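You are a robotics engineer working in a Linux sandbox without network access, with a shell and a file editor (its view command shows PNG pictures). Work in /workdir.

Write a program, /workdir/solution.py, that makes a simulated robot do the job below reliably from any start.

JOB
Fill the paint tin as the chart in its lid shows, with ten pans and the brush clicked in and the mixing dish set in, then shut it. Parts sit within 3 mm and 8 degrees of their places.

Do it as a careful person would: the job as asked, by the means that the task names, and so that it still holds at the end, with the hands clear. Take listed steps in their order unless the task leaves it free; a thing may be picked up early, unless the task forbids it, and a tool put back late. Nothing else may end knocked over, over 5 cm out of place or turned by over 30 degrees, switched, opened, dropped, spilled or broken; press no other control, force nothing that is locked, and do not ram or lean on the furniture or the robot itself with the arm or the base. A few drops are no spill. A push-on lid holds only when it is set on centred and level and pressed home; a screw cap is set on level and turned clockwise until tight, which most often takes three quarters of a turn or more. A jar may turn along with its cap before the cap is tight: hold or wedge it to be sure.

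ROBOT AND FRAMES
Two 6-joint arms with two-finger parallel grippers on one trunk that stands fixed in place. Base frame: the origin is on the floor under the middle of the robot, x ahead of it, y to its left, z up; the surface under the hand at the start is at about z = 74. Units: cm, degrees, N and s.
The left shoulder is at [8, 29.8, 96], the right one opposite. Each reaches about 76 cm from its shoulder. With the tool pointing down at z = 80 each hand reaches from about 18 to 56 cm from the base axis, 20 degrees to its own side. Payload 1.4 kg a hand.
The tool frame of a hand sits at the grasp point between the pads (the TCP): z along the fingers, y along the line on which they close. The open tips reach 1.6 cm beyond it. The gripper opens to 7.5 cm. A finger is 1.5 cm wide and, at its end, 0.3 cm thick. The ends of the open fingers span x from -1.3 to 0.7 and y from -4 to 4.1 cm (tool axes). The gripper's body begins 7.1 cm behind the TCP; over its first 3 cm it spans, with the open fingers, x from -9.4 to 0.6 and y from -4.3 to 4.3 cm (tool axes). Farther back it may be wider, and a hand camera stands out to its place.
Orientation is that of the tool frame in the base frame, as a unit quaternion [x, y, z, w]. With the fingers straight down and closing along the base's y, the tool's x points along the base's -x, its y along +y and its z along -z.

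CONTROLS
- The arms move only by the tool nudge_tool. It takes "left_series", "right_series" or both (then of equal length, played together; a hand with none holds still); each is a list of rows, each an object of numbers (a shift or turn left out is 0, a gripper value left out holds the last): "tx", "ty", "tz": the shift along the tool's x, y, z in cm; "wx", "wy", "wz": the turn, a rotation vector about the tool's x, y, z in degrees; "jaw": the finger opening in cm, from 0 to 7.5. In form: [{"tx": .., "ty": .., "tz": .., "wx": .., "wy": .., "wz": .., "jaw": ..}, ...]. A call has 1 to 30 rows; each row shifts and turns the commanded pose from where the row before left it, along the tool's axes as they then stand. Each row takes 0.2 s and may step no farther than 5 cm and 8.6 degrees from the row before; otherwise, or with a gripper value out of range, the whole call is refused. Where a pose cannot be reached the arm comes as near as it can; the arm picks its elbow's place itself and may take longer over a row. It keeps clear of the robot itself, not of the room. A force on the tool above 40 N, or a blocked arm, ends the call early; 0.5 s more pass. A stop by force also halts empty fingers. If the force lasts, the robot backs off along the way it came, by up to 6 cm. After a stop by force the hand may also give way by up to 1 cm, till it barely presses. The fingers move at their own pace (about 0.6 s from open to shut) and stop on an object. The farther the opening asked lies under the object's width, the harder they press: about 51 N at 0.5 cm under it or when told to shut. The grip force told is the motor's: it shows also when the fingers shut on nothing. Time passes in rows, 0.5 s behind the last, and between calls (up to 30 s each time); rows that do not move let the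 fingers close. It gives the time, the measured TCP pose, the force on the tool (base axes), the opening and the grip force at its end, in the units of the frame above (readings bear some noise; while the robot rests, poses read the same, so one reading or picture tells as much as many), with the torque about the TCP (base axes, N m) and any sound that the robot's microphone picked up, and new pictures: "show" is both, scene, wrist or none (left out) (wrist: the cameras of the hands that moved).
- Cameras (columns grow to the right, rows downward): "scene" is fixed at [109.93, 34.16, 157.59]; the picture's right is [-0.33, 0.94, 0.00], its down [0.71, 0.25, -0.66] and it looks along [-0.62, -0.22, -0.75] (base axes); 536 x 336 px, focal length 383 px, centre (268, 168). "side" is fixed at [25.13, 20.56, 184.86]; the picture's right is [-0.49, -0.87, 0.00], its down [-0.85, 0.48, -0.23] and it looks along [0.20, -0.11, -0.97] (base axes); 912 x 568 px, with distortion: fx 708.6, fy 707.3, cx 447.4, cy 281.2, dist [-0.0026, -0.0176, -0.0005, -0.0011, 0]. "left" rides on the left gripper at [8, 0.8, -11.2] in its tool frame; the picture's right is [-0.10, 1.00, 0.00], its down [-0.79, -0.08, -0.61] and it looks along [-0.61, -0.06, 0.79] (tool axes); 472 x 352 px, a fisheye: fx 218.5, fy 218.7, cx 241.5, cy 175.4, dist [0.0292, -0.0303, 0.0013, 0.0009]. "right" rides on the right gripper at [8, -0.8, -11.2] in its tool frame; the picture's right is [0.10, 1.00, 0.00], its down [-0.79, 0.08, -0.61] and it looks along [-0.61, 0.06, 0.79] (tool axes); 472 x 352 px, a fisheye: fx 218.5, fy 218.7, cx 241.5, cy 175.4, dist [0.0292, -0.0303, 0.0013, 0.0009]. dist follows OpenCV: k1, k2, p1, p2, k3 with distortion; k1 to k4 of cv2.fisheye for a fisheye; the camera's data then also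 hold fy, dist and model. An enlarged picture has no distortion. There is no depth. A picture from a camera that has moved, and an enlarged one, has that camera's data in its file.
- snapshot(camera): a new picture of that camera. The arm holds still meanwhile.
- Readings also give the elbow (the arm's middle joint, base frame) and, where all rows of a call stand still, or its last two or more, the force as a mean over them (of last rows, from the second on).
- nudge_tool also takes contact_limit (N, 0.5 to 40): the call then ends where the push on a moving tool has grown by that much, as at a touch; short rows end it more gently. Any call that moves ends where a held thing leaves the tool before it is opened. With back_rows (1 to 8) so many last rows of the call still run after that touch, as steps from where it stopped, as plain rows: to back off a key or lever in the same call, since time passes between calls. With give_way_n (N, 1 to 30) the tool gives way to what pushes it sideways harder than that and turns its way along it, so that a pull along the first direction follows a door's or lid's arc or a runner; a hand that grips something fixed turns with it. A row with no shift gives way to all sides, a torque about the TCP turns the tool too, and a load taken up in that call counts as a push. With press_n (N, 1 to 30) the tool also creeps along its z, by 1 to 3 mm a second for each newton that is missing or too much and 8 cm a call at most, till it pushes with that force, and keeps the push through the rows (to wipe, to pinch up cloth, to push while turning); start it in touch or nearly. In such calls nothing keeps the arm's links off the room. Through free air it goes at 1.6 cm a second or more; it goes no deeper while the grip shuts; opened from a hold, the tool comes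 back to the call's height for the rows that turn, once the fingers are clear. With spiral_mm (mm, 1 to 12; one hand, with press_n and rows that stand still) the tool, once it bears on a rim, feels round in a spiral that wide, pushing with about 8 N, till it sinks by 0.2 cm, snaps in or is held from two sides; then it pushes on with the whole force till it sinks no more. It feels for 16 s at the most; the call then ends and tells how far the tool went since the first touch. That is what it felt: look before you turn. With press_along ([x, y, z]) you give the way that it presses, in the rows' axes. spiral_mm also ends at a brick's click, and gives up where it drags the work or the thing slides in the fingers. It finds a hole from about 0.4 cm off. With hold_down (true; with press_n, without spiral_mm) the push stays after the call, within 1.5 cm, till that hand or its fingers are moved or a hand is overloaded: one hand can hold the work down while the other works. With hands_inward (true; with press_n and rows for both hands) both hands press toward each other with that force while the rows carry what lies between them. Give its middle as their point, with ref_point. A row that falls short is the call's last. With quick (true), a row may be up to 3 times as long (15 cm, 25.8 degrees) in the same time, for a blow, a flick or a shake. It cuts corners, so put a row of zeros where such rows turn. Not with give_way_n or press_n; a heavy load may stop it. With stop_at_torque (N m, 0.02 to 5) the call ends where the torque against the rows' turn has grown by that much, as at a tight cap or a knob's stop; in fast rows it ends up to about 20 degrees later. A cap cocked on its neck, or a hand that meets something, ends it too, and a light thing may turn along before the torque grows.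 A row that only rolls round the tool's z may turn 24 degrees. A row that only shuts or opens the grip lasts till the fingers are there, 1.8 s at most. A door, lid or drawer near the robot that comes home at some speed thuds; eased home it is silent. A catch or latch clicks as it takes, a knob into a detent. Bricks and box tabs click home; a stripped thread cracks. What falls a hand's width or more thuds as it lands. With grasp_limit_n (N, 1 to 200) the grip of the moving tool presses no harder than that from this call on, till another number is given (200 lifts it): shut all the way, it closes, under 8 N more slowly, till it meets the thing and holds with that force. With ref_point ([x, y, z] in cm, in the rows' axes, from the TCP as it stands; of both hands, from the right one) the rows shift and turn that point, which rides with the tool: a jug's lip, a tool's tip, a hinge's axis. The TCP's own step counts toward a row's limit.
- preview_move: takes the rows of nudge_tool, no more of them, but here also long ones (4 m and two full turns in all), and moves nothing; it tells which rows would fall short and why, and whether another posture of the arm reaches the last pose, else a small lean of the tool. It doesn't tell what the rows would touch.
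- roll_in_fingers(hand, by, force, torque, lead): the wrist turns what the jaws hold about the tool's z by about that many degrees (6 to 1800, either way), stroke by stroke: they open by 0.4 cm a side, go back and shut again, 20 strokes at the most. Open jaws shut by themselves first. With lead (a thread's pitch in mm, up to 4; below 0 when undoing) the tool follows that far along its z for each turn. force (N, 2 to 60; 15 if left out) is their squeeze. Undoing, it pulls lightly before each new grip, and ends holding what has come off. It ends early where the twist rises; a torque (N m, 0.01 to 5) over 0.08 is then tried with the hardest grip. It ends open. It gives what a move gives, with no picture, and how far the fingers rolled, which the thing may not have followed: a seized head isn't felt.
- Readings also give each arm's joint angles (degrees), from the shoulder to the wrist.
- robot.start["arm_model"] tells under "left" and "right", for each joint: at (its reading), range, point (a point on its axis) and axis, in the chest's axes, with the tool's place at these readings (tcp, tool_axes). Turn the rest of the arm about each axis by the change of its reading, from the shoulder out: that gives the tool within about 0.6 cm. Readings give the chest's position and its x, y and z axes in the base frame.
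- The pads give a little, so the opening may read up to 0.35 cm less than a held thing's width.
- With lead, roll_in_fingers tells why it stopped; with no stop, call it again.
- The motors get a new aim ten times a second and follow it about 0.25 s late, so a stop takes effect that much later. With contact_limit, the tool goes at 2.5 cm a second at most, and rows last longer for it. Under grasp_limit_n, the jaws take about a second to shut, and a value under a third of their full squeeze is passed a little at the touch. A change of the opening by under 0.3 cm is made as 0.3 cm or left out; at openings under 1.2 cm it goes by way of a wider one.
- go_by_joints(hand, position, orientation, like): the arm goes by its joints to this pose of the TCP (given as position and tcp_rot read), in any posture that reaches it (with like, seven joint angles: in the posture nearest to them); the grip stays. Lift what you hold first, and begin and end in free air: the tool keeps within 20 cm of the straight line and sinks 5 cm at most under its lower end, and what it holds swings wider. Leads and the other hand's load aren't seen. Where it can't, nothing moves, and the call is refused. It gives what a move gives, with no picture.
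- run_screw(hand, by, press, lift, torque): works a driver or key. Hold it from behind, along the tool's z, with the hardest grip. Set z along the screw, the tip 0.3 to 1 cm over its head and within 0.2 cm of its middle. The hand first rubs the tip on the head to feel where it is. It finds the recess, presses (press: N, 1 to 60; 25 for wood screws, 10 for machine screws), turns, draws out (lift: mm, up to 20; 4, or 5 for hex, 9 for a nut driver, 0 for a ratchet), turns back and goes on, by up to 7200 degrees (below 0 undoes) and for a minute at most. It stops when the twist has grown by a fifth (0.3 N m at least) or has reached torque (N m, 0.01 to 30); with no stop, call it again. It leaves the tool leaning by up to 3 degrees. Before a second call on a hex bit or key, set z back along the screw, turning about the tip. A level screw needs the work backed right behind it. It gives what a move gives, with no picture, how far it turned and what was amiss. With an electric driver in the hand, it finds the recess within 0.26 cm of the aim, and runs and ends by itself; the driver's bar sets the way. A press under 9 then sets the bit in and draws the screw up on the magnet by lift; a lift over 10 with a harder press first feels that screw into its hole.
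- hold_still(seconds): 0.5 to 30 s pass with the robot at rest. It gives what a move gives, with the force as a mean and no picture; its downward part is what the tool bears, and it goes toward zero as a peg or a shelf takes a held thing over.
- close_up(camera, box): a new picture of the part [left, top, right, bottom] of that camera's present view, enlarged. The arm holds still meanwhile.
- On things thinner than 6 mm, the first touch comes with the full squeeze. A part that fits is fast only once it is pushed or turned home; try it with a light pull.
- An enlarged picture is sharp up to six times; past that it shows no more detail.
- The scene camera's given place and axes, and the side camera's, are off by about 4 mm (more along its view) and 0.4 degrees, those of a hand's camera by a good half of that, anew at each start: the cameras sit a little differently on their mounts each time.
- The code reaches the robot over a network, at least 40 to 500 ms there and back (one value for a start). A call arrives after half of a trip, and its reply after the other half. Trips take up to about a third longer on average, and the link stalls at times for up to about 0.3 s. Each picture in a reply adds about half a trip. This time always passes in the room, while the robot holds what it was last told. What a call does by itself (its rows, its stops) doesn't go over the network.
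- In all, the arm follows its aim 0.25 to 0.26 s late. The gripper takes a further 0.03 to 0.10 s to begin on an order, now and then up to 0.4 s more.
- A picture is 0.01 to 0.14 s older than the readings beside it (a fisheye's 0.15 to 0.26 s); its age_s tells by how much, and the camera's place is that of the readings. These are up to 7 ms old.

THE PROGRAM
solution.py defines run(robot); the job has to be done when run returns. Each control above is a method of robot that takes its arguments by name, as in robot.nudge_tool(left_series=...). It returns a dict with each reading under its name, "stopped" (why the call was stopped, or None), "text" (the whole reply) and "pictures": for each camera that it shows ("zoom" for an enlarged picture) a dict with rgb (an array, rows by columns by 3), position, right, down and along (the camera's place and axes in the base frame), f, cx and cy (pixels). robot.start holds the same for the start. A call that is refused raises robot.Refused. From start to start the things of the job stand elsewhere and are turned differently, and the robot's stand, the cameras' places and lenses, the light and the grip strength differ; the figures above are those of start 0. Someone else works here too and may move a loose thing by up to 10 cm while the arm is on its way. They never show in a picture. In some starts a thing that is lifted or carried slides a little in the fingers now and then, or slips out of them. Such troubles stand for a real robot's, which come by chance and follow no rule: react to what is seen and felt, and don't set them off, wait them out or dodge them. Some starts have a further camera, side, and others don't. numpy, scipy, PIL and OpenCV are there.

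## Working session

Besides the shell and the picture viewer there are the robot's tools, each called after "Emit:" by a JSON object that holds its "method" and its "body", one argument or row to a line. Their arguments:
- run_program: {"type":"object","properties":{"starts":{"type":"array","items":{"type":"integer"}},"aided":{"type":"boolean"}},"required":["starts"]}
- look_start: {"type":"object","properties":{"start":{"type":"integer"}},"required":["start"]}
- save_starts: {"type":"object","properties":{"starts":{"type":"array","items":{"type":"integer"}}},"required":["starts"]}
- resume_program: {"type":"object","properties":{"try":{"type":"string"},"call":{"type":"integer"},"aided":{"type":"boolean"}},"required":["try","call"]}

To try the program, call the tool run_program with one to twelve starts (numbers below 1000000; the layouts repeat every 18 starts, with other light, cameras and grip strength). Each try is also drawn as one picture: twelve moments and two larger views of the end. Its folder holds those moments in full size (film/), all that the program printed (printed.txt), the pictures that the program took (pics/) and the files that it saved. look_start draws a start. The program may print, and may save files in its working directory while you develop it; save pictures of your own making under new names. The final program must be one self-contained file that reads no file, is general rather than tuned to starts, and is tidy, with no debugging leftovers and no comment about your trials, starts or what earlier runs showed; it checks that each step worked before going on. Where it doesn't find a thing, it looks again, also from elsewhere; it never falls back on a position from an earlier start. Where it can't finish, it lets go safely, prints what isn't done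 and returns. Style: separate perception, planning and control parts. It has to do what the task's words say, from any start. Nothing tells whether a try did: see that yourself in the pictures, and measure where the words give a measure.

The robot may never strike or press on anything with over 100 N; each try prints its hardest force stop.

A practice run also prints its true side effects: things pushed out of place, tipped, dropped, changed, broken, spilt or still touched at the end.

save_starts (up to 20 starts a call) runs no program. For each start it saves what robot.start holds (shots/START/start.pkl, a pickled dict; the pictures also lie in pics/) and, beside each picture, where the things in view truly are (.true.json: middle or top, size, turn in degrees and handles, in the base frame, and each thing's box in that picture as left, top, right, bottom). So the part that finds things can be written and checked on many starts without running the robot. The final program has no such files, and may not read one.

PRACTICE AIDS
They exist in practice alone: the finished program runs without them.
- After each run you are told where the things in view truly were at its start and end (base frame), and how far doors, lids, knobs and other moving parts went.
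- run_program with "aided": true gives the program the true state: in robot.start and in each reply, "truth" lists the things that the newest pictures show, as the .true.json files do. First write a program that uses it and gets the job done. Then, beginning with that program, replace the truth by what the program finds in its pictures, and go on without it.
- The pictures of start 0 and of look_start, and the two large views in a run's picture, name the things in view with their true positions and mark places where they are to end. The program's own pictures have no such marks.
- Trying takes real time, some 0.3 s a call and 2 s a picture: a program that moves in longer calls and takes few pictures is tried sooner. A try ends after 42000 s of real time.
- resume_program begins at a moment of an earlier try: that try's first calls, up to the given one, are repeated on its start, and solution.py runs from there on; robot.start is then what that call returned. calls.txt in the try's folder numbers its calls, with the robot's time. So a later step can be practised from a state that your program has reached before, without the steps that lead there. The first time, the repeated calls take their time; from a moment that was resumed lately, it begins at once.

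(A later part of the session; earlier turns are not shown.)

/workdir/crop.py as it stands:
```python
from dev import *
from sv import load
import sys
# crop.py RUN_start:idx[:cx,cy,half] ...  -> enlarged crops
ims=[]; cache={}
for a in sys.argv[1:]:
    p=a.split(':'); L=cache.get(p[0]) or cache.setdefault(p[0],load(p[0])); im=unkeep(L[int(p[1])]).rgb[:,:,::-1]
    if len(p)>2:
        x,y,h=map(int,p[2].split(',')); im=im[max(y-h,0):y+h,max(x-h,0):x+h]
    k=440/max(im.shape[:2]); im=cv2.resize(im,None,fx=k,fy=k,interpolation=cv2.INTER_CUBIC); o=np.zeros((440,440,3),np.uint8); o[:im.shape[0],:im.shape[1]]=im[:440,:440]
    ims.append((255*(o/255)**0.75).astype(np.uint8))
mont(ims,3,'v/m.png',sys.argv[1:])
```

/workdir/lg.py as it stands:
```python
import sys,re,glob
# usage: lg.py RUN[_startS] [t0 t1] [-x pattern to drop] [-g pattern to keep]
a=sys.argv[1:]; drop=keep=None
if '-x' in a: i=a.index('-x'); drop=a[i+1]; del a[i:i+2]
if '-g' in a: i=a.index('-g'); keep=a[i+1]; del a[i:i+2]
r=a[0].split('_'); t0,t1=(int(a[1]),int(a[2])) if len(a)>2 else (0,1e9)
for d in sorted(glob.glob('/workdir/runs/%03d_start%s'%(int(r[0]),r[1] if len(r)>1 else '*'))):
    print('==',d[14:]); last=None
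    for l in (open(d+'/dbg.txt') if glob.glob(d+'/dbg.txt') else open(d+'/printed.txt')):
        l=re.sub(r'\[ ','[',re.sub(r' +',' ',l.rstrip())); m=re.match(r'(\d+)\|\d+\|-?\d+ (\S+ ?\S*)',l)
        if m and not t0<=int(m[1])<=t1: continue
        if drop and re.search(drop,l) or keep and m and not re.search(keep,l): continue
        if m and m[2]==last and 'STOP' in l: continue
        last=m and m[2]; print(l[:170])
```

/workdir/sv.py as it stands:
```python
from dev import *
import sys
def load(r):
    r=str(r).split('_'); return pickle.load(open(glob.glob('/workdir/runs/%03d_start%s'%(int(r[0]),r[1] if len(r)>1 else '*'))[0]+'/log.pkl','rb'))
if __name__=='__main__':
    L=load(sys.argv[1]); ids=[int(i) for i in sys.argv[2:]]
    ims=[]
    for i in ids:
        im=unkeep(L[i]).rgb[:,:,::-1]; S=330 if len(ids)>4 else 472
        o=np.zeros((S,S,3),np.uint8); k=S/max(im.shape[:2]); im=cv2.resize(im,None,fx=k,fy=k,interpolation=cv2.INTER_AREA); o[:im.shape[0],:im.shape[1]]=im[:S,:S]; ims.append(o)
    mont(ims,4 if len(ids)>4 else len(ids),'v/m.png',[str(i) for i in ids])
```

```bash
cd /workdir && cat src/i_grasp.py
```

```text
# =============================================================================
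# Planning: how to take a part, and where to put it down on the way
# =============================================================================

HOVER = 5.0
TILTS = (-26, -18, -10, -3, 4, 11, 18, 25, 32, 38)
FAR_TILTS = (43, 48, 52)
DRAG_COST, DETOUR_COST = 6.0, 7.0
LEAFLET_SLOPE = 0.27

# Outer points of the gripper's body, its camera and the wrist, in the tool's frame.
HAND_POINTS = np.array([[x, y, -7.1] for x in (-9.4, 0.6) for y in (-4.3, 4.3)]
                       + [[10.4, y, -12.0] for y in (-2.5, 2.5)]
                       + [[12.5, 0.0, -16.6], [-9.0, -4.0, -17.0], [-9.0, 4.0, -17.0]])


def unlikeness(tool, tools):
    """About the angle, in radians, by which each of many poses is turned from a given one."""
    return np.sqrt(np.maximum(3.0 - np.sum(tool[:3, :3] * tools[..., :3, :3], axis=(-1, -2)), 0.0))


def beyond_fence(fence, tools):
    """How far the hand reaches into the space where the leaflet may stand."""
    if fence is None:
        return np.zeros(np.shape(tools)[:-2])
    points = carried(tools, HAND_POINTS)
    return np.maximum((points @ fence[0] - fence[1] - LEAFLET_SLOPE * (points[..., 2] - TABLE_Z)).max(-1), 0.0)


def finger_points(opening, ups=(0.0, 0.5, 1.0, 1.6)):
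    return np.array([[x, side * (opening / 2 + y), TIP_Z - up] for up in ups for side in (-1, 1)
                     for x in (-0.6 - 0.75 * up, 0.6) for y in (0.0, 0.28 + 0.18 * up)])


def grasp_tool(tilt, lean, opening, depth):
    """The tool round the origin, closing along y, with its lowest corner a depth below."""
    level = pose(hand_turn(0, tilt)) @ shift(0.1 - np.clip(tilt / 70, -0.5, 0.55), 0, -TIP_Z)
    lowest = apply(spin(x=lean) @ level, finger_points(opening, (0.0,)))[:, 2].min()
    return spin(x=lean) @ shift(z=-(depth + lowest) / np.cos(np.radians(lean))) @ level


class Grasp:
    """A way to take a part. tool is in the part's frame; lying has z up and y across the fingers."""

    def __init__(self, lying, width, depth, tilt, lean=0.0, twist=0.0, fits_seat=False):
        self.lying, self.width, self.tilt, self.lean, self.fits_seat = lying, width, tilt, lean, fits_seat
        twisted = np.radians(abs(twist))
        self.opening = width / np.cos(twisted) + 1.3 * np.tan(twisted) + (1.7 if width > 1.5 else 0.9)
        self.tool = lying @ spin(z=twist) @ grasp_tool(tilt, lean, self.opening, depth)
        self.cost = ((tilt - 6) / 24) ** 2 + (lean / 9) ** 2 + (twist / 20) ** 2

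    def miss(self, part, tool):
        """How far a tool is from this grasp, as a share of what may be allowed."""
        error = (tool[:3, 3] - (part.pose @ self.tool)[:3, 3]) @ (part.pose @ self.lying)[:3, :3]
        return float(np.max(np.abs(error) / [0.25, 0.45 if self.width > 1.5 else 0.2, 0.12]))


def grasps_of(part):
    """All the ways to take a part as it lies."""
    if part.name == "brush":
        return [Grasp(shift(y=-0.9) @ spin(z=yaw) @ shift(y=lean / 200), 0.9, 0.36, tilt, lean, fits_seat=True)
                for yaw in (-90, 90) for tilt in TILTS[1:-2] for lean in range(-32, 33, 4)]
    axis = int(np.argmax(np.abs(part.pose[2, :3])))
    up = np.eye(3)[axis] * np.sign(part.pose[2, axis])
    grasps = []
    for across, sign in itertools.product({0, 1, 2} - {axis}, (-1, 1)):
        closing, width = np.eye(3)[across] * sign, 2 * part.half[across]
        if width > 6.0:
            continue
        lying = pose(np.column_stack([np.cross(closing, up), closing, up]))
        if up[2] > 0 and across == (part.name != "dish"):
            grasps += [Grasp(lying, width, part.half[2] - 0.46, tilt, fits_seat=True) for tilt in TILTS]
        grasps += [Grasp(lying, width, 0.25 if axis == 2 else 0.0, tilt, lean, twist) for tilt in TILTS + FAR_TILTS
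                   for lean in (-8, 0, 8) for twist in (-40, -20, 0, 20, 40)]
    return grasps


def pose_cost(kin, tools, fence=None):
    """The cost of bringing the tool down to each of these poses."""
    return ((kin.strain(tools) + kin.strain(shift(z=HOVER) @ tools)) / 2
            + (beyond_fence(fence, tools) / 2.0) ** 2)


def take_costs(kin, scene, part, grasps):
    tools = part.pose @ np.array([grasp.tool for grasp in grasps])
    fingers = carried(tools, np.array([finger_points(grasp.opening) for grasp in grasps]))
    ground = part.corners[:, 2].min()
    costs = pose_cost(kin, tools, scene.fence) + [grasp.cost for grasp in grasps]
    costs += (np.maximum(ground + 0.05 - fingers[..., 2].min(-1), 0.0) / 0.07) ** 2
    costs += (np.maximum(ground + 2.5 - carried(tools, HAND_POINTS)[..., 2].min(-1), 0.0) / 0.5) ** 2
    for box in scene.obstacles(part):
        costs += (np.maximum(0.5 - box.distance(fingers).min(-1), 0.0) / 0.13) ** 2
    for failed in scene.failures:
        if part.apart(failed[:3, 3]) < 3.5:
            costs += np.maximum(2.5 - 4.0 * unlikeness(failed, tools), 0.0)
    return costs


def roll_of(tool):
    """How far a tool, given in the brush's frame, leans round the brush."""
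    return np.degrees(np.arctan2(-tool[0, 2], -tool[2, 2]))


def in_fingers(part, tool):
    """The part in the tool's frame, once the fingers have closed on it."""
    held = inverse(tool) @ part.pose
    held[1, 3] = 0.0
    return part.at(held @ spin(y=roll_of(inverse(held))) if part.name == "brush" else held)


def seat_choices(name, seat, tool):
    """The poses in the tin that count as seated for a part held by this tool (in its frame)."""
    if name == "brush":
        return [(seat @ spin(y=lean - roll_of(tool)), (lean / 7) ** 2) for lean in (0, -7, 7, -14, 14)]
    return [(seat, 0.0), (seat @ spin(z=180), 0.0)]


def plan_seat(kin, scene, name, tool):
    """The cost and the pose in the tin of the best way to seat a part held by this tool."""
    seats, costs = zip(*seat_choices(name, scene.seats[name], tool))
    costs = pose_cost(kin, scene.tin @ np.array(seats) @ tool) + costs
    return costs.min(), seats[int(costs.argmin())]


def seat_costs(kin, scene, name, grasps):
    """The cost of seating a part with each grasp; dearer for an arm that has missed this seat before."""
    costs = np.array([plan_seat(kin, scene, name, grasp.tool)[0] + ((grasp.tilt - 5) / 24) ** 2
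                      if grasp.fits_seat and name in scene.seats else np.inf for grasp in grasps])
    return costs + np.maximum(DRAG_COST - costs, 0.0) * (1.0 - 0.4 ** scene.misses[kin, name])


def seating_grasps(name):
    return [grasp for grasp in grasps_of(Part(name, shift())) if grasp.fits_seat and not grasp.lean]


def seating_cost(kins, scene, name):
    """How hard a part's seat is to reach for the arm that reaches it best."""
    return min(seat_costs(kin, scene, name, seating_grasps(name)).min() for kin in kins)


def filling_cost(kins, scene):
    """How hard the empty seats are to reach, where the tin stands."""
    return 4.0 * max(seating_cost(kins, scene, name) for name in scene.seats if name not in scene.seated)


def righting_tilts(grasp):
    """The tilts at which a toppled pan, taken by this grasp, falls toward upright when set down."""
    paint = grasp.lying[2, :3]
    if paint[2] < -0.5:
        return [tilt for tilt in TILTS + FAR_TILTS[:2] if abs(tilt - grasp.tilt) >= 70]
    return [tilt for tilt in TILTS if (tilt - grasp.tilt) * paint[0] >= 44]


def plan_grasp(kin, scene, part, near=None):
    """The cost of the best grasp of a part, the grasp, and whether it leads straight to the seat.

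    Of grasps that are about as good, one turned like the tool pose near is chosen.
    """
    grasps = grasps_of(part)
    if not part.upright:
        grasps = [grasp for grasp in grasps if righting_tilts(grasp)] or grasps
    onward = seat_costs(kin, scene, part.name, grasps)
    costs = take_costs(kin, scene, part, grasps) + np.minimum(onward, DETOUR_COST)
    if near is not None:
        costs += unlikeness(near, part.pose @ np.array([grasp.tool for grasp in grasps]))
    best = int(np.argmin(costs))
    return costs[best], grasps[best], bool(onward[best] < DETOUR_COST)


def righting_holds(grasp):
    """The tool's possible poses, in the frame of a pan lying flat, when it puts a toppled pan down."""
    if not righting_tilts(grasp):
        return [inverse(grasp.lying) @ grasp.tool]
    across = spin(z=90 * (grasp.width < 2.5))
    return [across @ grasp_tool(tilt, 0, grasp.width, -0.3) for tilt in righting_tilts(grasp)]


def free_places(scene):
    """Places among the parts that nothing known is near."""
    normal, far = scene.fence
    along = np.cross(UP, normal)
    middle = scene.tin[:3, 3] @ along
    places = np.array([normal * (far - back) + along * (middle + side) + LYING_Z * UP
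                       for back in np.arange(6.0, 36.0, 2.5) for side in np.arange(-30.0, 30.1, 2.5)])
    clear = np.array([not scene.on_tin(place, 5.5) for place in places])
    for part in scene.loose:
        clear &= part.distance(places) > (4.0 if part.name == "blank" else 5.0)
    return places[clear]


def plan_set_downs(kin, kins, scene, name, holds):
    """Tool poses, best first, that put a part down where one of the arms can take it to its seat.

    holds lists the tool's possible poses in the frame of the part lying upright.
    """
    places = free_places(scene)
    lies = np.array([pose(turn([0, 0, yaw]), place) for place in places for yaw in range(0, 360, 15)])
    grasps = seating_grasps(name)
    onward = np.full(len(lies), 30.0)
    for other in kins:
        for grasp, cost in zip(grasps, seat_costs(other, scene, name, grasps)):
            if cost < DETOUR_COST:
                onward = np.minimum(onward, cost + grasp.cost + pose_cost(other, lies @ grasp.tool, scene.fence))
    back = scene.fence[1] - lies[:, :3, 3] @ scene.fence[0]
    onward += ((back - 16.0) / 10.0) ** 2 + np.linalg.norm((lies - scene.tin)[:, :2, 3], axis=1) / 40.0
    costs = np.array([onward + pose_cost(kin, lies @ hold, scene.fence) for hold in holds])
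    plans = []
    while len(plans) < 8 and np.isfinite(costs).any():
        hold, lie = np.unravel_index(np.argmin(costs), costs.shape)
        plans.append((lies[lie], holds[hold]))
        costs[:, np.linalg.norm((lies - lies[lie])[:, :2, 3], axis=1) < 3.0] = np.inf
    return plans


def within_reach(kin, scene, part):
    """The part; or, if it seems to lie just beyond reach, the part drawn a little nearer."""
    if part.apart(kin.shoulder) < 60.0 or np.isfinite(plan_grasp(kin, scene, part)[0]):
        return part
    return part.at(pose(position=3.0 * unit((kin.shoulder - part.position) * [1, 1, 0])) @ part.pose)
```

```bash
cd /workdir && python3 lg.py 51_42 900 1420 -x "spot|see tin" | cut -c1-150 | head -70; python3 lg.py 51_42 3495 3760 -g "PART|SEARCH" | head -30
```

```text
== 051_start42
914|594|235 SEARCH brown 1
943|598|236 hover grey ((grey 0.99) (black 0.98)) [-0.11 0.96 -0.95 0.56 -0.5 0.55]
943|598|236 plan 7.05 4 0.00 3.00 False
948|601|237 hover black ((grey 1.00) (black 1.00)) [1.61 0.64 1.1 -9.38 -2.32 178.39]
948|601|237 plan 0.52 11 0.00 3.00 True
952|604|238 hover black ((black 1.00)) [0.04 0.29 -0.05 -0.1 0.87 179.96]
952|604|238 plan 0.14 11 0.00 3.00 True
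952|604|238 SEARCH brown 2
987|635|255 PART brown 2 blank [47.61 -25.05 75.09]
997|640|256 hover blank ((blank 1.00)) [0.44 0.66 -1.07 -11.45 -2.7 0.11]
997|640|256 plan 8.98 -26 0 3.00 False
1000|642|257 take (1.00 11.02 [0.58 -0.03 -1.19 -0.62 -0.19 -0.21])
1003|644|258 take (1.00 0.80 [-0.15 0.06 -0.16 -0.11 0.1 0.05])
1006|645|258 gripped 2.88 56.90
1016|651|259 clutter 0.07 [53.78 1.37 75.2 ]
1027|657|259 set down [53.03 1.05 74.6 ] [-4.9 -4.9 6.4]
1033|661|259 PART brown 3 blank [53.03 1.05 74.6 ]
1045|666|260 hover blank ((blank 0.85)) [0.8 -0.81 1.49 -179.44 -3.98 -3.92]
1045|666|260 plan 11.71 48 0 3.00 False
1049|669|261 hover blank ((blank 0.83)) [0.69 0.35 -0.04 129.01 4.3 125.38]
1049|669|261 plan inf 18 -8 3.00 False
1053|674|264 PART brown 4 blank [51.89 -28.23 76. ]
1066|679|265 hover blank () [-1.2 0.59 0.96 -0.86 2.13 -2.53]
1083|701|281 SEARCH brown 3
1285|906|450 PART brown 5 blank [55.9 1.43 75.12]
1302|913|453 PART brown 6 blank [44.66 65.07 75.15]
1311|916|454 hover blank () None
1316|920|456 PART brown 7 blank [63.54 66.2 74.77]
1322|923|457 hover blank () None
1326|927|459 PART brown 8 blank [-5.11 52.89 73.72]
1334|928|459 STOP nudge_tool stopped in row 29 (left hand): the arm was blocked (hand on something () [-101. 30. 0. 100. 48. 54. 28.] (3.30 -1.20 0.60
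1345|935|460 hover blank () None
1351|940|463 PART brown 9 blank [-12.37 55.19 75.53]
1355|941|463 STOP nudge_tool stopped in row 8 (left hand): the force on the tool passed its limit a () [-116. 33. 0. 90. 89. 90. -11.] (1.00 -2.00 4.7
1360|946|464 hover blank () None
1375|966|480 PART black 0 black [59.73 35.12 76.35]
1388|970|481 hover black ((brush 0.87) (black 1.00)) [1.7 1.65 -0.56 0.07 2.14 -179.38]
1388|970|481 plan 0.24 11 0.00 3.00 True
1391|972|482 take (0.93 13.66 [-0.61 -0.06 -1.55 -0.43 -0.6 -0.19])
1410|980|483 take (0.96 3.08 [0.07 -0.01 0.36 -0.37 0.37 -0.11])
1419|984|484 take (0.97 2.33 [-0.21 0.2 -0.24 -0.11 -0.91 -0.38])
== 051_start42
3498|2307|990 PART brown 0 blank [53.35 1.24 75.42]
3507|2312|993 PART brown 1 blank [-8.72 46.21 75.07]
3542|2341|1010 PART brown 2 blank [-11.68 31.22 75.32]
3549|2345|1012 PART brown 3 blank [-13.32 49.25 74.99]
3568|2359|1017 PART brown 4 blank [-19.83 50.11 75.06]
3601|2378|1021 PART brown 5 blank [-24.61 48.74 75. ]
3626|2399|1032 PART brown 6 blank [-16.07 49.92 75.17]
3648|2414|1038 PART brown 7 blank [-22.21 50.59 74.35]
3690|2443|1049 PART brown 8 blank [-23.5 50.01 75.27]
3708|2457|1057 PART brown 9 blank [-23.87 54.7 74.96]
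3748|2497|1085 PART black 0 black [45.73 -0.75 75.55]
```

```bash
cd /workdir && python3 lg.py 51_49 440 520 -x "spot" | cut -c1-200 | head -30; python3 lg.py 51_45 1131 1260 -x "spot|see tin" | cut -c1-200| head -50; python3 lg.py 40_6 840 880 | cut -c1-170 | head -20
```

```text
== 051_start49
445|296|94 hover teal ((teal 0.99)) [-1.92 -2.83 -0.07 -1.76 0.14 1.51]
445|296|94 plan 11.43 43 -8 3.00 False
448|298|95 take (0.70 11.88 [-1.87 -0.38 -0.15 -0.52 0.14 -0.12])
459|303|96 take (0.61 2.25 [0.47 -0.17 -0.28 -0.53 1.05 0.14])
462|305|97 take (0.64 0.40 [0.07 0.1 -0.02 -0.79 -0.36 -0.61])
464|306|97 gripped 2.94 53.00
466|308|97 STOP nudge_tool stopped in row 1 (left hand): the held thing left the tool; the comman () [24. 70. 0. 49. 11. 90. 13.] (1.30 0.20 -1.60)
466|308|97 RISE 3.73
471|313|98 see tin (1.00 200 [-0.56 -0.79 -0.37 1.02 0.93 0.72] [0.24])
471|316|101 PART teal 1 teal [67.41 1.42 76.89]
477|319|102 hover teal ((teal 0.76)) [0.47 -1.68 -0.15 -2.04 -0.05 0.95]
477|319|102 plan 13.80 48 0 3.00 False
480|321|103 take (0.72 11.82 [-1.69 0.18 -0.24 -0.03 1.66 0.51])
489|325|104 take (0.53 1.24 [-0.05 -0.12 0.28 -0.89 -0.27 -0.55])
491|326|104 gripped 2.90 53.30
495|329|104 RISE 2.14
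501|334|105 clutter 0.09 [57.43 23.7 75.2 ]
510|339|105 set down [57.09 23.48 76.17] [-5.9 1.2 7.8]
515|343|105 PART teal 2 teal [57.09 23.48 76.17]
520|346|106 hover teal ((teal 0.99) (blank 1.00)) [0.49 0.45 -0.5 1.86 -4.34 0.03]
520|346|106 plan 0.26 11 0.00 3.00 True
== 051_start45
1131|834|301 see shut None
1131|835|302 LID open False
1134|840|305 drag (0 [-8.75 12.06 2.36] [-4.88 2.59 0.2 -0.74 2.86 -55.92])
1141|845|307 pinch [-0.07 -0.05 1.29]
1143|847|308 pinch [-0.22 -0.14 0. ]
1144|848|308 pinched 0.22
1155|855|309 swing 1.97 1 [3.69 17.55 2.29] 0 100.00
1169|862|311 pinch [0.17 0.21 1.33]
1172|864|312 pinch [0.2 0.12 0.29]
1174|866|313 pinch [0.09 0.13 0.4 ]
1177|868|314 pinch [-0.11 -0.01 0.07]
1178|869|314 pinched 0.20
1183|871|315 firm [0.18 -0.6 -0.45 0.87 0.71 -2.4 ] 0.18 [-5.5 -3.1 2.3] (98.80 ((51.00 6.60 75.50) 38.00 0))
1187|874|315 left lid (98.80 ((51.00 6.60 75.40) 38.00 0))
1198|879|316 see shut (0.86 110 [-0.41 0.23 -3.22 2.91 3.04 -4.06])
1198|879|316 LID down False
1202|882|317 see shut None
1205|884|318 see shut None
1210|888|319 see shut None
1210|889|320 LID standing False
1222|893|320 pushed [-8.8 6. 0.3] (177.50 ((51.00 6.60 75.40) 38.00 0))
1229|897|321 see shut (1.00 128 [0.16 -1.57 2.11 -5.48 -1.3 0.59])
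1229|897|321 LID down False
1232|900|322 see shut (0.96 96 [-0.87 -0.13 -0.16 0.65 0.57 0.13])
1235|902|323 see shut (0.86 93 [-0.02 0.12 -0.04 -0.25 -0.23 0.27])
1235|902|323 poke 0.12
1240|905|323 press 6 [-5. 3.6 6.6] False
1242|906|323 STOP nudge_tool stopped in row 4 (left hand): the force on the tool passed its limit a () [30. 66. 0. 46. 47. 92. 7.] (0.60 0.10 -0.10)
1242|906|323 heard: click
1247|911|324 see shut (1.00 128 [0.72 0.01 -0.04 1.92 -0.02 -0.26])
1247|911|324 LID down True
== 040_start6
841|506|167 see tin (0.98 257 [0.08 -0.27 0.13 -0.22 -0.82 -0.22] [0.28])
841|507|168 seated black (0.88 [-0.01 -0.02 0.1 -0.25 -0.17 -0.05])
841|507|168 DONE black True True
841|507|168 PART dish 0 dish [50.11 41.85 75.83]
846|510|169 hover dish ((dish 1.00)) [0.69 0.17 -0.27 -0.04 1.12 -0.15]
846|510|169 plan 0.03 4 0.00 3.00 True
850|512|170 take (0.79 9.75 [0.27 -0.54 -1.19 0.17 -0.22 0.26])
853|514|171 take (0.74 0.50 [-0.13 -0.13 -0.01 0.92 -0.01 -0.24])
855|515|171 gripped 2.90 57.50
859|517|171 STOP nudge_tool stopped in row 5 (left hand): the held thing left the tool; the comman () [-20. 46. 0. 78. 50. 92. 58.] (-0.30 -1.00 -3.50)
865|523|173 spot [50.16 43.68 75.2 ] 15.60 ((dish 0.99))
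865|524|174 PART dish 1 dish [49.86 41.75 75.81]
871|527|175 hover dish ((dish 0.93)) [0.57 -0.26 -0.3 -0.2 1.18 0.53]
871|527|175 plan 0.04 4 0.00 3.00 True
874|529|176 take (0.83 11.03 [-0.39 -0.15 -1.3 0.18 -0.31 -0.28])
880|532|177 take (0.77 0.69 [-0.07 -0.14 -0.08 -0.06 -0.17 -0.17])
```

```bash
cd /workdir && python3 lg.py 51_37 878 1200 -x "spot|see tin|line up|dodge|held" | cut -c1-130 | head -70; python3 lg.py 51_44 1546 1860 -x "spot|see tin|line up|dodge|held" | cut -c1-130 | head -60
```

```text
== 051_start37
878|671|281 seated dish (0.81 [0.13 -0.07 0.06 0.26 -0.69 0.04])
878|671|281 DONE dish True True
878|671|281 PART brush 0 brush [24.22 64.51 76.23]
884|674|282 hover brush ((brush 0.84)) [-0.42 1.09 -1.14 0.57 -0.02 0.67]
884|674|282 plan 0.04 4 0 0.90 True
887|676|283 aim (0.83 0.55 [25.19 63.95 75.04])
890|678|284 aim (0.91 0.21 [25.2 63.92 75.04])
894|681|285 astride (0.91 [0.42 0.94 2. ] 0.57 [-1.6 -4.8 7.2])
900|685|286 aim (0.89 0.36 [25.19 64.03 75. ])
904|688|287 astride (0.92 [0.57 0.77 1.95] 0.30 [-1.4 -4.3 8.8])
910|692|288 aim (0.87 0.38 [25.23 64.15 75.1 ])
914|695|289 astride (0.86 [0.3 0.33 0.8 ] 0.26 [-3. -4.1 8.9])
920|699|290 aim (0.85 0.82 [25.32 64.43 75.2 ])
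924|702|291 astride (0.82 [0.14 0.37 0.95] 0.55 [-2.1 -4.3 6.7])
930|706|292 aim (0.86 1.42 [25.51 64.49 75.11])
933|708|292 PART brush 1 brush [25.25 64. 75.07]
941|711|293 hover brush ((brush 0.88)) [-0.2 -1.24 0.99 -1.61 -0.01 0.75]
941|711|293 plan 0.53 -3 0 0.90 True
945|713|294 aim (0.85 0.61 [24.62 65.05 75.88])
947|715|295 aim (0.90 0.78 [24.65 65. 75.92])
951|718|296 astride (0.78 [-0.15 0.27 -0.65] 1.82 [-3.2 -4.7 5.9])
955|720|296 closing 1.50 [24.19 65.59 77.04]
958|722|296 closing 1.22 [24.2 65.55 77.04]
959|723|296 closing 0.77 [24.21 65.54 77.05]
959|723|296 rise -0.54
960|724|296 gripped 0.77 35.00
989|739|302 sunk 0.53 1.00 [-6.8 -2.1 24.3] False
993|743|304 pull 1.95 1.71
1011|756|311 sunk 0.54 0.97 [-6.2 -1.4 22.6] False
1015|760|313 pull 1.91 1.77
1027|769|318 sunk 0.43 0.95 [-6.5 -1.6 23.8] False
1030|773|320 pull 1.94 1.72
1037|778|323 sunk 0.46 0.94 [-5.9 -0.8 23.2] False
1040|782|325 pull 1.93 1.84
1052|791|330 sunk 0.43 0.92 [-5.5 -0.9 21.3] False
1056|795|332 pull 2.02 1.90
1069|806|339 sunk 0.46 0.90 [-5. -0.1 21.5] False
1073|810|341 pull 1.98 1.87
1088|822|348 sunk 0.44 0.90 [-4.6 -0.2 18.8] False
1092|826|350 pull 1.97 1.92
1098|830|351 clutter 0.36 [41.8 37.64 75.2 ]
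1101|833|352 clutter 0.07 [49.22 27.27 75.2 ]
1111|839|352 set down [48.53 27.12 75.79] [-2.8 1. 3.2]
1117|843|352 PART brush 2 brush [48.53 27.12 75.79]
1124|846|353 hover brush ((brush 0.98)) [-0.2 0.34 -0.21 1.47 -2.13 0.52]
1124|846|353 plan 3.68 4 0 0.90 True
1128|848|354 aim (0.83 1.28 [48.37 27.12 75.95])
1130|850|355 aim (1.00 0.42 [48.34 27.22 75.56])
1136|854|356 astride (0.98 [-0.27 -0.07 -0.22] 0.80 [-5.1 0.4 6.4])
1140|856|356 closing 1.47 [48.05 25.88 76.3 ]
1143|858|356 closing 1.15 [48.2 25.84 76.31]
1144|859|356 closing 0.83 [48.29 25.84 76.29]
1144|859|356 rise -0.21
1145|860|356 gripped 0.83 6.40
1158|870|360 on clips 0.10 -0.23
1158|870|360 sunk 0.27 0.07 [-2.3 0.4 5.5] False
1161|874|362 pull 1.91 1.80
1170|882|367 on clips 0.06 -0.17
1170|882|367 sunk 0.16 0.07 [-2.5 0.4 5.7] False
1172|883|367 press 6 [-2.1 -0.8 7.8] False
1174|884|367 press 11 [-3.7 -1.3 12.7] False
1175|885|367 press 16 [-4.2 -1.5 17.6] False
1177|886|367 press 21 [-4. -0.4 23.6] False
1178|887|367 press 26 [-3.4 -0.9 27.4] False
1183|893|369 seated brush (0.86 [-0.01 0.04 0.08 -2.38 -0. 0. ])
1191|898|371 poke 0.08
1194|900|371 heard: snap
1199|903|371 DONE brush True True
== 051_start44
1546|863|275 seated dish (0.85 [0. 0. 0.06 0.35 -0.18 0.09])
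1546|863|275 DONE dish True True
1546|863|275 PART brush 0 brush [71.59 36.17 78.55]
1552|866|276 hover brush ((brush 0.96)) [0.89 0.66 -0.84 -3.81 0.06 6.78]
1552|866|276 plan 11.59 18 -28 0.90 True
1557|868|277 aim (0.93 1.77 [69.9 35.27 77.45])
1560|870|278 aim (0.94 1.51 [69.53 35.17 77.47])
1564|872|279 aim (0.94 0.44 [69.44 35.19 77.46])
1571|876|280 astride (0.78 [0.2 -0.09 -0.5 ] 1.68 [-8.4 -1. 3.9])
1576|878|280 closing 1.50 [69.17 35.78 78.42]
1579|880|280 closing 1.19 [69.45 35.84 78.4 ]
1581|881|280 closing 0.85 [69.5 35.83 78.34]
1581|881|280 rise -0.25
1583|882|280 gripped 0.75 53.90
1623|902|288 on clips 0.06 0.45
1623|902|288 sunk 0.49 0.02 [-4.8 2.9 4.1] False
1628|906|290 pull 1.13 0.92
1643|915|295 sunk 0.38 1.37 [-4.9 3.1 6.6] False
1648|919|297 pull 1.15 0.79
1663|928|302 sunk 0.37 1.36 [-5.2 3. 7.2] False
1668|932|304 pull 1.26 0.92
1675|937|307 sunk 0.18 0.78 [-5.9 2.3 5.7] False
1680|941|309 pull 1.33 1.02
1708|956|316 sunk 0.19 0.75 [-4.3 1.4 5.7] False
1713|960|318 pull 1.15 0.84
1721|965|321 sunk 0.31 1.27 [-4.6 1.6 6.4] False
1726|969|323 pull 1.19 0.82
1742|980|330 sunk 0.35 1.24 [-6.2 2. 7.7] False
1747|984|332 pull 0.97 0.63
1753|988|333 clutter 1.97 [41.26 -7.36 75.2 ]
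1759|991|334 clutter 0.06 [56.28 27.63 75.2 ]
1770|996|334 set down [55.92 27.7 75.9 ] [1.5 -0.1 5. ]
1776|1000|334 PART brush 1 brush [55.92 27.7 75.9 ]
1779|1003|335 hover brush ((brush 0.98) (blank 0.85)) [0.47 -0.31 -0.13 0.95 -1.51 -0.64]
1779|1003|335 plan 3.64 4 0 0.90 True
1783|1005|336 aim (0.89 0.49 [56.07 27.35 75.41])
1787|1007|337 aim (0.91 1.01 [56.01 27.59 75.71])
1790|1009|338 aim (0.90 0.49 [55.95 27.55 75.67])
1795|1012|339 astride (0.81 [0.04 0.04 -0.33] 0.86 [-7.7 0.8 5. ])
1799|1014|339 closing 1.53 [56. 26.86 76.56]
1803|1016|339 closing 1.22 [55.97 26.89 76.53]
1804|1017|339 closing 0.78 [56.17 26.92 76.54]
1804|1017|339 rise -0.27
1805|1018|339 gripped 0.78 34.50
1844|1039|347 on clips 0.05 0.11
1844|1039|347 sunk 0.09 0.05 [-2.4 2.1 3.4] False
1846|1040|347 press 6 [-2.9 0.9 6.3] False
1848|1041|347 heard: snap
1848|1041|347 press 11 [-1.8 1.2 12.4] True
1854|1047|349 seated brush (0.83 [0.04 -0.04 0.08 0.23 -0. 0.42])
1854|1047|349 DONE brush True True
1860|1051|351 seated black (1.00 [0.01 -0.01 0.09 -0.3 0.73 0.44])
1860|1052|352 seated blue (1.00 [-0.03 -0.05 0.09 -3.01 0.86 -0.9 ])
1860|1053|353 seated brown (1.00 [-0.01 -0.01 0.09 -0.31 0.96 0.06])
1860|1054|354 seated brush (0.91 [0.04 -0.08 0.08 -0.13 0. 0.31])
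1860|1055|355 seated dish (0.87 [-0.03 0.02 0.11 0.68 0.48 -0.2 ])
1860|1056|356 seated green (1.00 [-0.03 -0.02 0.09 -0.32 1.11 0.17])
1860|1057|357 seated orange (1.00 [-0.04 -0.02 0.09 -0.73 1.05 0.15])
1860|1058|358 seated pink (1.00 [-0.04 -0.03 0.09 -0.44 0.69 -0.02])
```

```bash
cd /workdir && grep "see shut (" runs/051_start49/dbg.txt | head -3; python3 crop.py 51_45:316 51_45:317 51_45:321
```

```text
1220|816|266 see shut (0.82 105 [ 0.35  1.1  -1.56  1.03  0.68 -3.42])
1253|834|271 see shut (1.00 128 [ 0.49 -1.62  1.85 -4.86 -3.12  1.51])
1256|837|272 see shut (1.00 103 [-2.09 -0.44 -0.36 -0.66  0.95  0.13])
```

View /workdir/v/m.png

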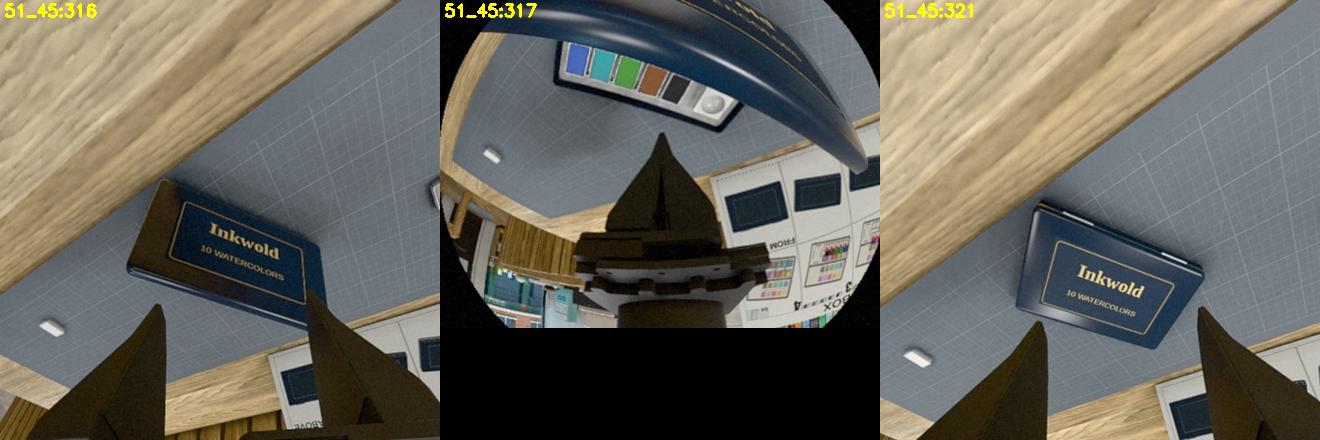

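```bash
cd /workdir && for f in runs/0[345]*/dbg.txt; do grep -B1 "LID down" $f | grep "see shut (" | sed "s#^#${f:5:12} #" | sed 's/  */ /g'; done | grep -v "(1.00 128" | cut -c1-110; echo; for f in runs/0[345]*/dbg.txt; do grep -B1 "LID down" $f | grep -c "(1.00 128"; done | paste -sd+ | bc; python3 sv.py 51_37 283 285 289 296 298 300 302 301
```

```text
032_start4/d 1785|1156|359 see shut (0.94 120 [-0.6 1.22 0.11 0.75 -0.34 3.18])
032_start4/d 1805|1170|362 see shut (0.99 127 [-0. 0.83 0.31 0.49 0.21 -0.05])
032_start5/d 1040|726|235 see shut (0.99 126 [-0.73 -0.6 -0.66 -0.94 -0.63 -0.59])
040_start9/d 2792|1585|560 see shut (0.97 116 [ -1.62 -1.97 0.94 -13.98 -0.45 3.07])
040_start9/d 2813|1598|563 see shut (0.95 122 [-0.36 -0.51 0.47 2.06 -0.15 -0.5 ])
045_start12/ 10820|7892|3976 see shut (0.83 106 [-0.08 -0.74 0.61 -6.72 0.55 -0.69])
045_start12/ 10841|7906|3979 see shut (0.93 119 [-0.64 -0.22 0.15 0.04 -0.95 0.25])
045_start7/d 2168|1425|545 see shut (0.97 124 [ 0.79 0.68 -1.4 3.15 -1.09 -1.74])
045_start7/d 2188|1438|548 see shut (0.95 122 [ 0.85 -0.27 -0.66 -0.09 0.43 -0.16])
049_start12/ 1011|654|234 see shut (0.79 99 [ -0.14 -0.75 1. -10.01 0.6 -0.67])
049_start12/ 1031|667|237 see shut (0.94 120 [-0.72 -0.22 0.17 1.49 -0.64 0.19])
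049_start13/ 1710|1207|416 see shut (1.00 124 [-1.32 -2. -0.45 -0.56 -1.79 -4.23])
049_start13/ 1728|1220|419 see shut (0.98 126 [ 0.19 -0.95 0.85 1.33 0.03 -0.12])
050_start14/ 1198|849|287 see shut (0.99 127 [-1.08 0.59 0.48 -2.56 -1.09 -0.34])
050_start14/ 1217|863|290 see shut (0.95 121 [-0.31 0.54 -0.28 1.02 0.45 -0.08])
050_start16/ 1101|794|243 see shut (0.99 127 [-0.64 0.24 0.27 -0.43 2.05 -5.36])
051_start38/ 1033|763|244 see shut (0.99 127 [-0.41 0.3 -0.66 1.54 -0.37 0.3 ])
051_start41/ 1114|808|250 see shut (1.00 125 [-0.63 -0.69 -0.7 -1.85 -1.54 -0.74])
051_start44/ 2027|1144|389 see shut (0.99 127 [-0.39 -2.77 1.39 -9.13 0.23 -1.51])
051_start45/ 1198|879|316 see shut (0.86 110 [-0.41 0.23 -3.22 2.91 3.04 -4.06])
051_start47/ 1026|731|232 see shut (0.87 111 [ 0.01 1.12 0.28 -1.11 -4.08 1.03])
051_start47/ 1043|744|235 see shut (0.89 114 [-0.04 0.72 -0.73 -1.47 -0.32 0.57])
051_start49/ 1220|816|266 see shut (0.82 105 [ 0.35 1.1 -1.56 1.03 0.68 -3.42])
bash: bc: command not found
```

View /workdir/v/m.png

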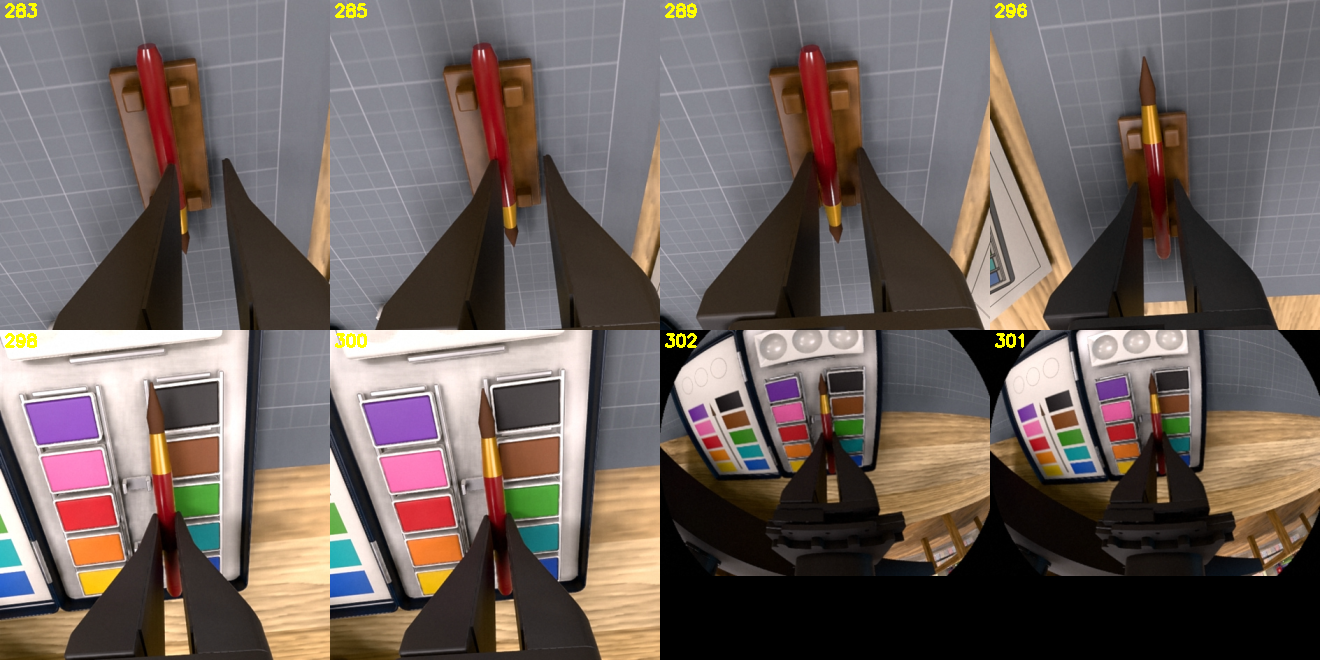

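```bash
cd /workdir && python3 lg.py 51_37 958 995 | cut -c1-130;  python3 lg.py 51_44 1580 1650 | cut -c1-130
```

```text
== 051_start37
958|722|296 closing 1.22 [24.2 65.55 77.04]
959|723|296 closing 0.77 [24.21 65.54 77.05]
959|723|296 rise -0.54
960|724|296 gripped 0.77 35.00
977|730|297 see tin (1.00 344 [-0.2 -0.52 0.43 -0.7 0.2 -0.52] [0.57])
980|731|297 line up 0.03
980|732|298 held (0.75 [0.01 0.2 0.29 0.52 0. 0.59])
980|733|299 see tin (1.00 315 [0.01 0.1 -0.01 0.06 0.04 0.45] [0.46])
983|734|299 line up 0.11
986|735|299 line up 0.03
986|736|300 held (0.73 [0.02 -0.01 -0. -0.13 -0. 0.24])
986|737|301 see tin (1.00 310 [-0.02 0.01 0.02 -0.02 0.07 0.01] [0.51])
989|739|302 see tin (1.00 305 [-0.03 0.04 0.01 0.07 -5.54 -0.06] [0.39])
989|739|302 sunk 0.53 1.00 [-6.8 -2.1 24.3] False
989|739|302 dodge 0.00
991|741|303 see tin (1.00 306 [0.08 -0.08 0.12 -0.19 -0.23 0. ] [0.36])
993|743|304 see tin (1.00 329 [0.02 -0.06 -0.11 0.06 5.57 -0.01] [0.46])
993|743|304 pull 1.95 1.71
== 051_start44
1581|881|280 closing 0.85 [69.5 35.83 78.34]
1581|881|280 rise -0.25
1583|882|280 gripped 0.75 53.90
1599|888|281 see tin (0.98 340 [-0.81 0.51 0.07 0.46 1.23 -0.18] [0.38])
1602|889|281 line up 0.08
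1602|890|282 held (0.80 [0.04 0.13 0. 1.57 -0. 0.57])
1602|891|283 see tin (1.00 302 [0.27 0.06 -0.13 0.12 0.09 0.4 ] [0.51])
1607|892|283 line up 0.11
1610|893|283 line up 0.03
1610|894|284 held (0.88 [-0.02 0.08 0. 2.44 -0. -0.44])
1610|895|285 see tin (1.00 305 [0.04 0.02 0.01 -0.01 -0.1 -0.03] [0.49])
1614|896|285 line up 0.07
1616|897|285 line up 0.10
1619|898|285 line up 0.03
1619|899|286 held (0.88 [0.01 0.06 0. 1.51 0. 0.1 ])
1619|900|287 see tin (1.00 303 [0.03 0.01 0.05 -0.03 0.01 0.02] [0.5])
1623|902|288 see tin (1.00 303 [-0.03 0.16 -0.12 4.09 -0.4 -0.09] [0.48])
1623|902|288 on clips 0.06 0.45
1623|902|288 sunk 0.49 0.02 [-4.8 2.9 4.1] False
1623|902|288 dodge 0.00
1625|904|289 see tin (1.00 306 [-0.08 -0.02 0.18 -4.17 0.32 -0.05] [0.53])
1628|906|290 see tin (1.00 303 [-0.05 -0.17 0.14 -0.07 0.01 0. ] [0.46])
1628|906|290 pull 1.13 0.92
1632|907|290 line up 0.15
1632|908|291 held (0.82 [0.05 0.76 0.66 1.68 0. -0.05])
1632|909|292 see tin (1.00 303 [0.15 -0.07 -0.15 0.1 -0.02 0.18] [0.52])
1636|910|292 line up 0.08
1639|911|292 line up 0.02
1639|912|293 held (0.77 [-0.01 0.03 -0. 0.78 0. -0.16])
1639|913|294 see tin (1.00 298 [0.01 0.09 -0.02 -0.02 -0.01 -0.05] [0.52])
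1643|915|295 see tin (1.00 294 [-0.02 0.13 -0.19 4.22 -0.29 -0.09] [0.49])
1643|915|295 sunk 0.38 1.37 [-4.9 3.1 6.6] False
1643|915|295 dodge 0.00
1645|917|296 see tin (1.00 294 [-0.03 -0.09 0.22 -0.21 0.04 0.02] [0.49])
1648|919|297 see tin (1.00 294 [-0.09 -0.1 0.24 -4.2 0.26 -0.03] [0.54])
1648|919|297 pull 1.15 0.79
```

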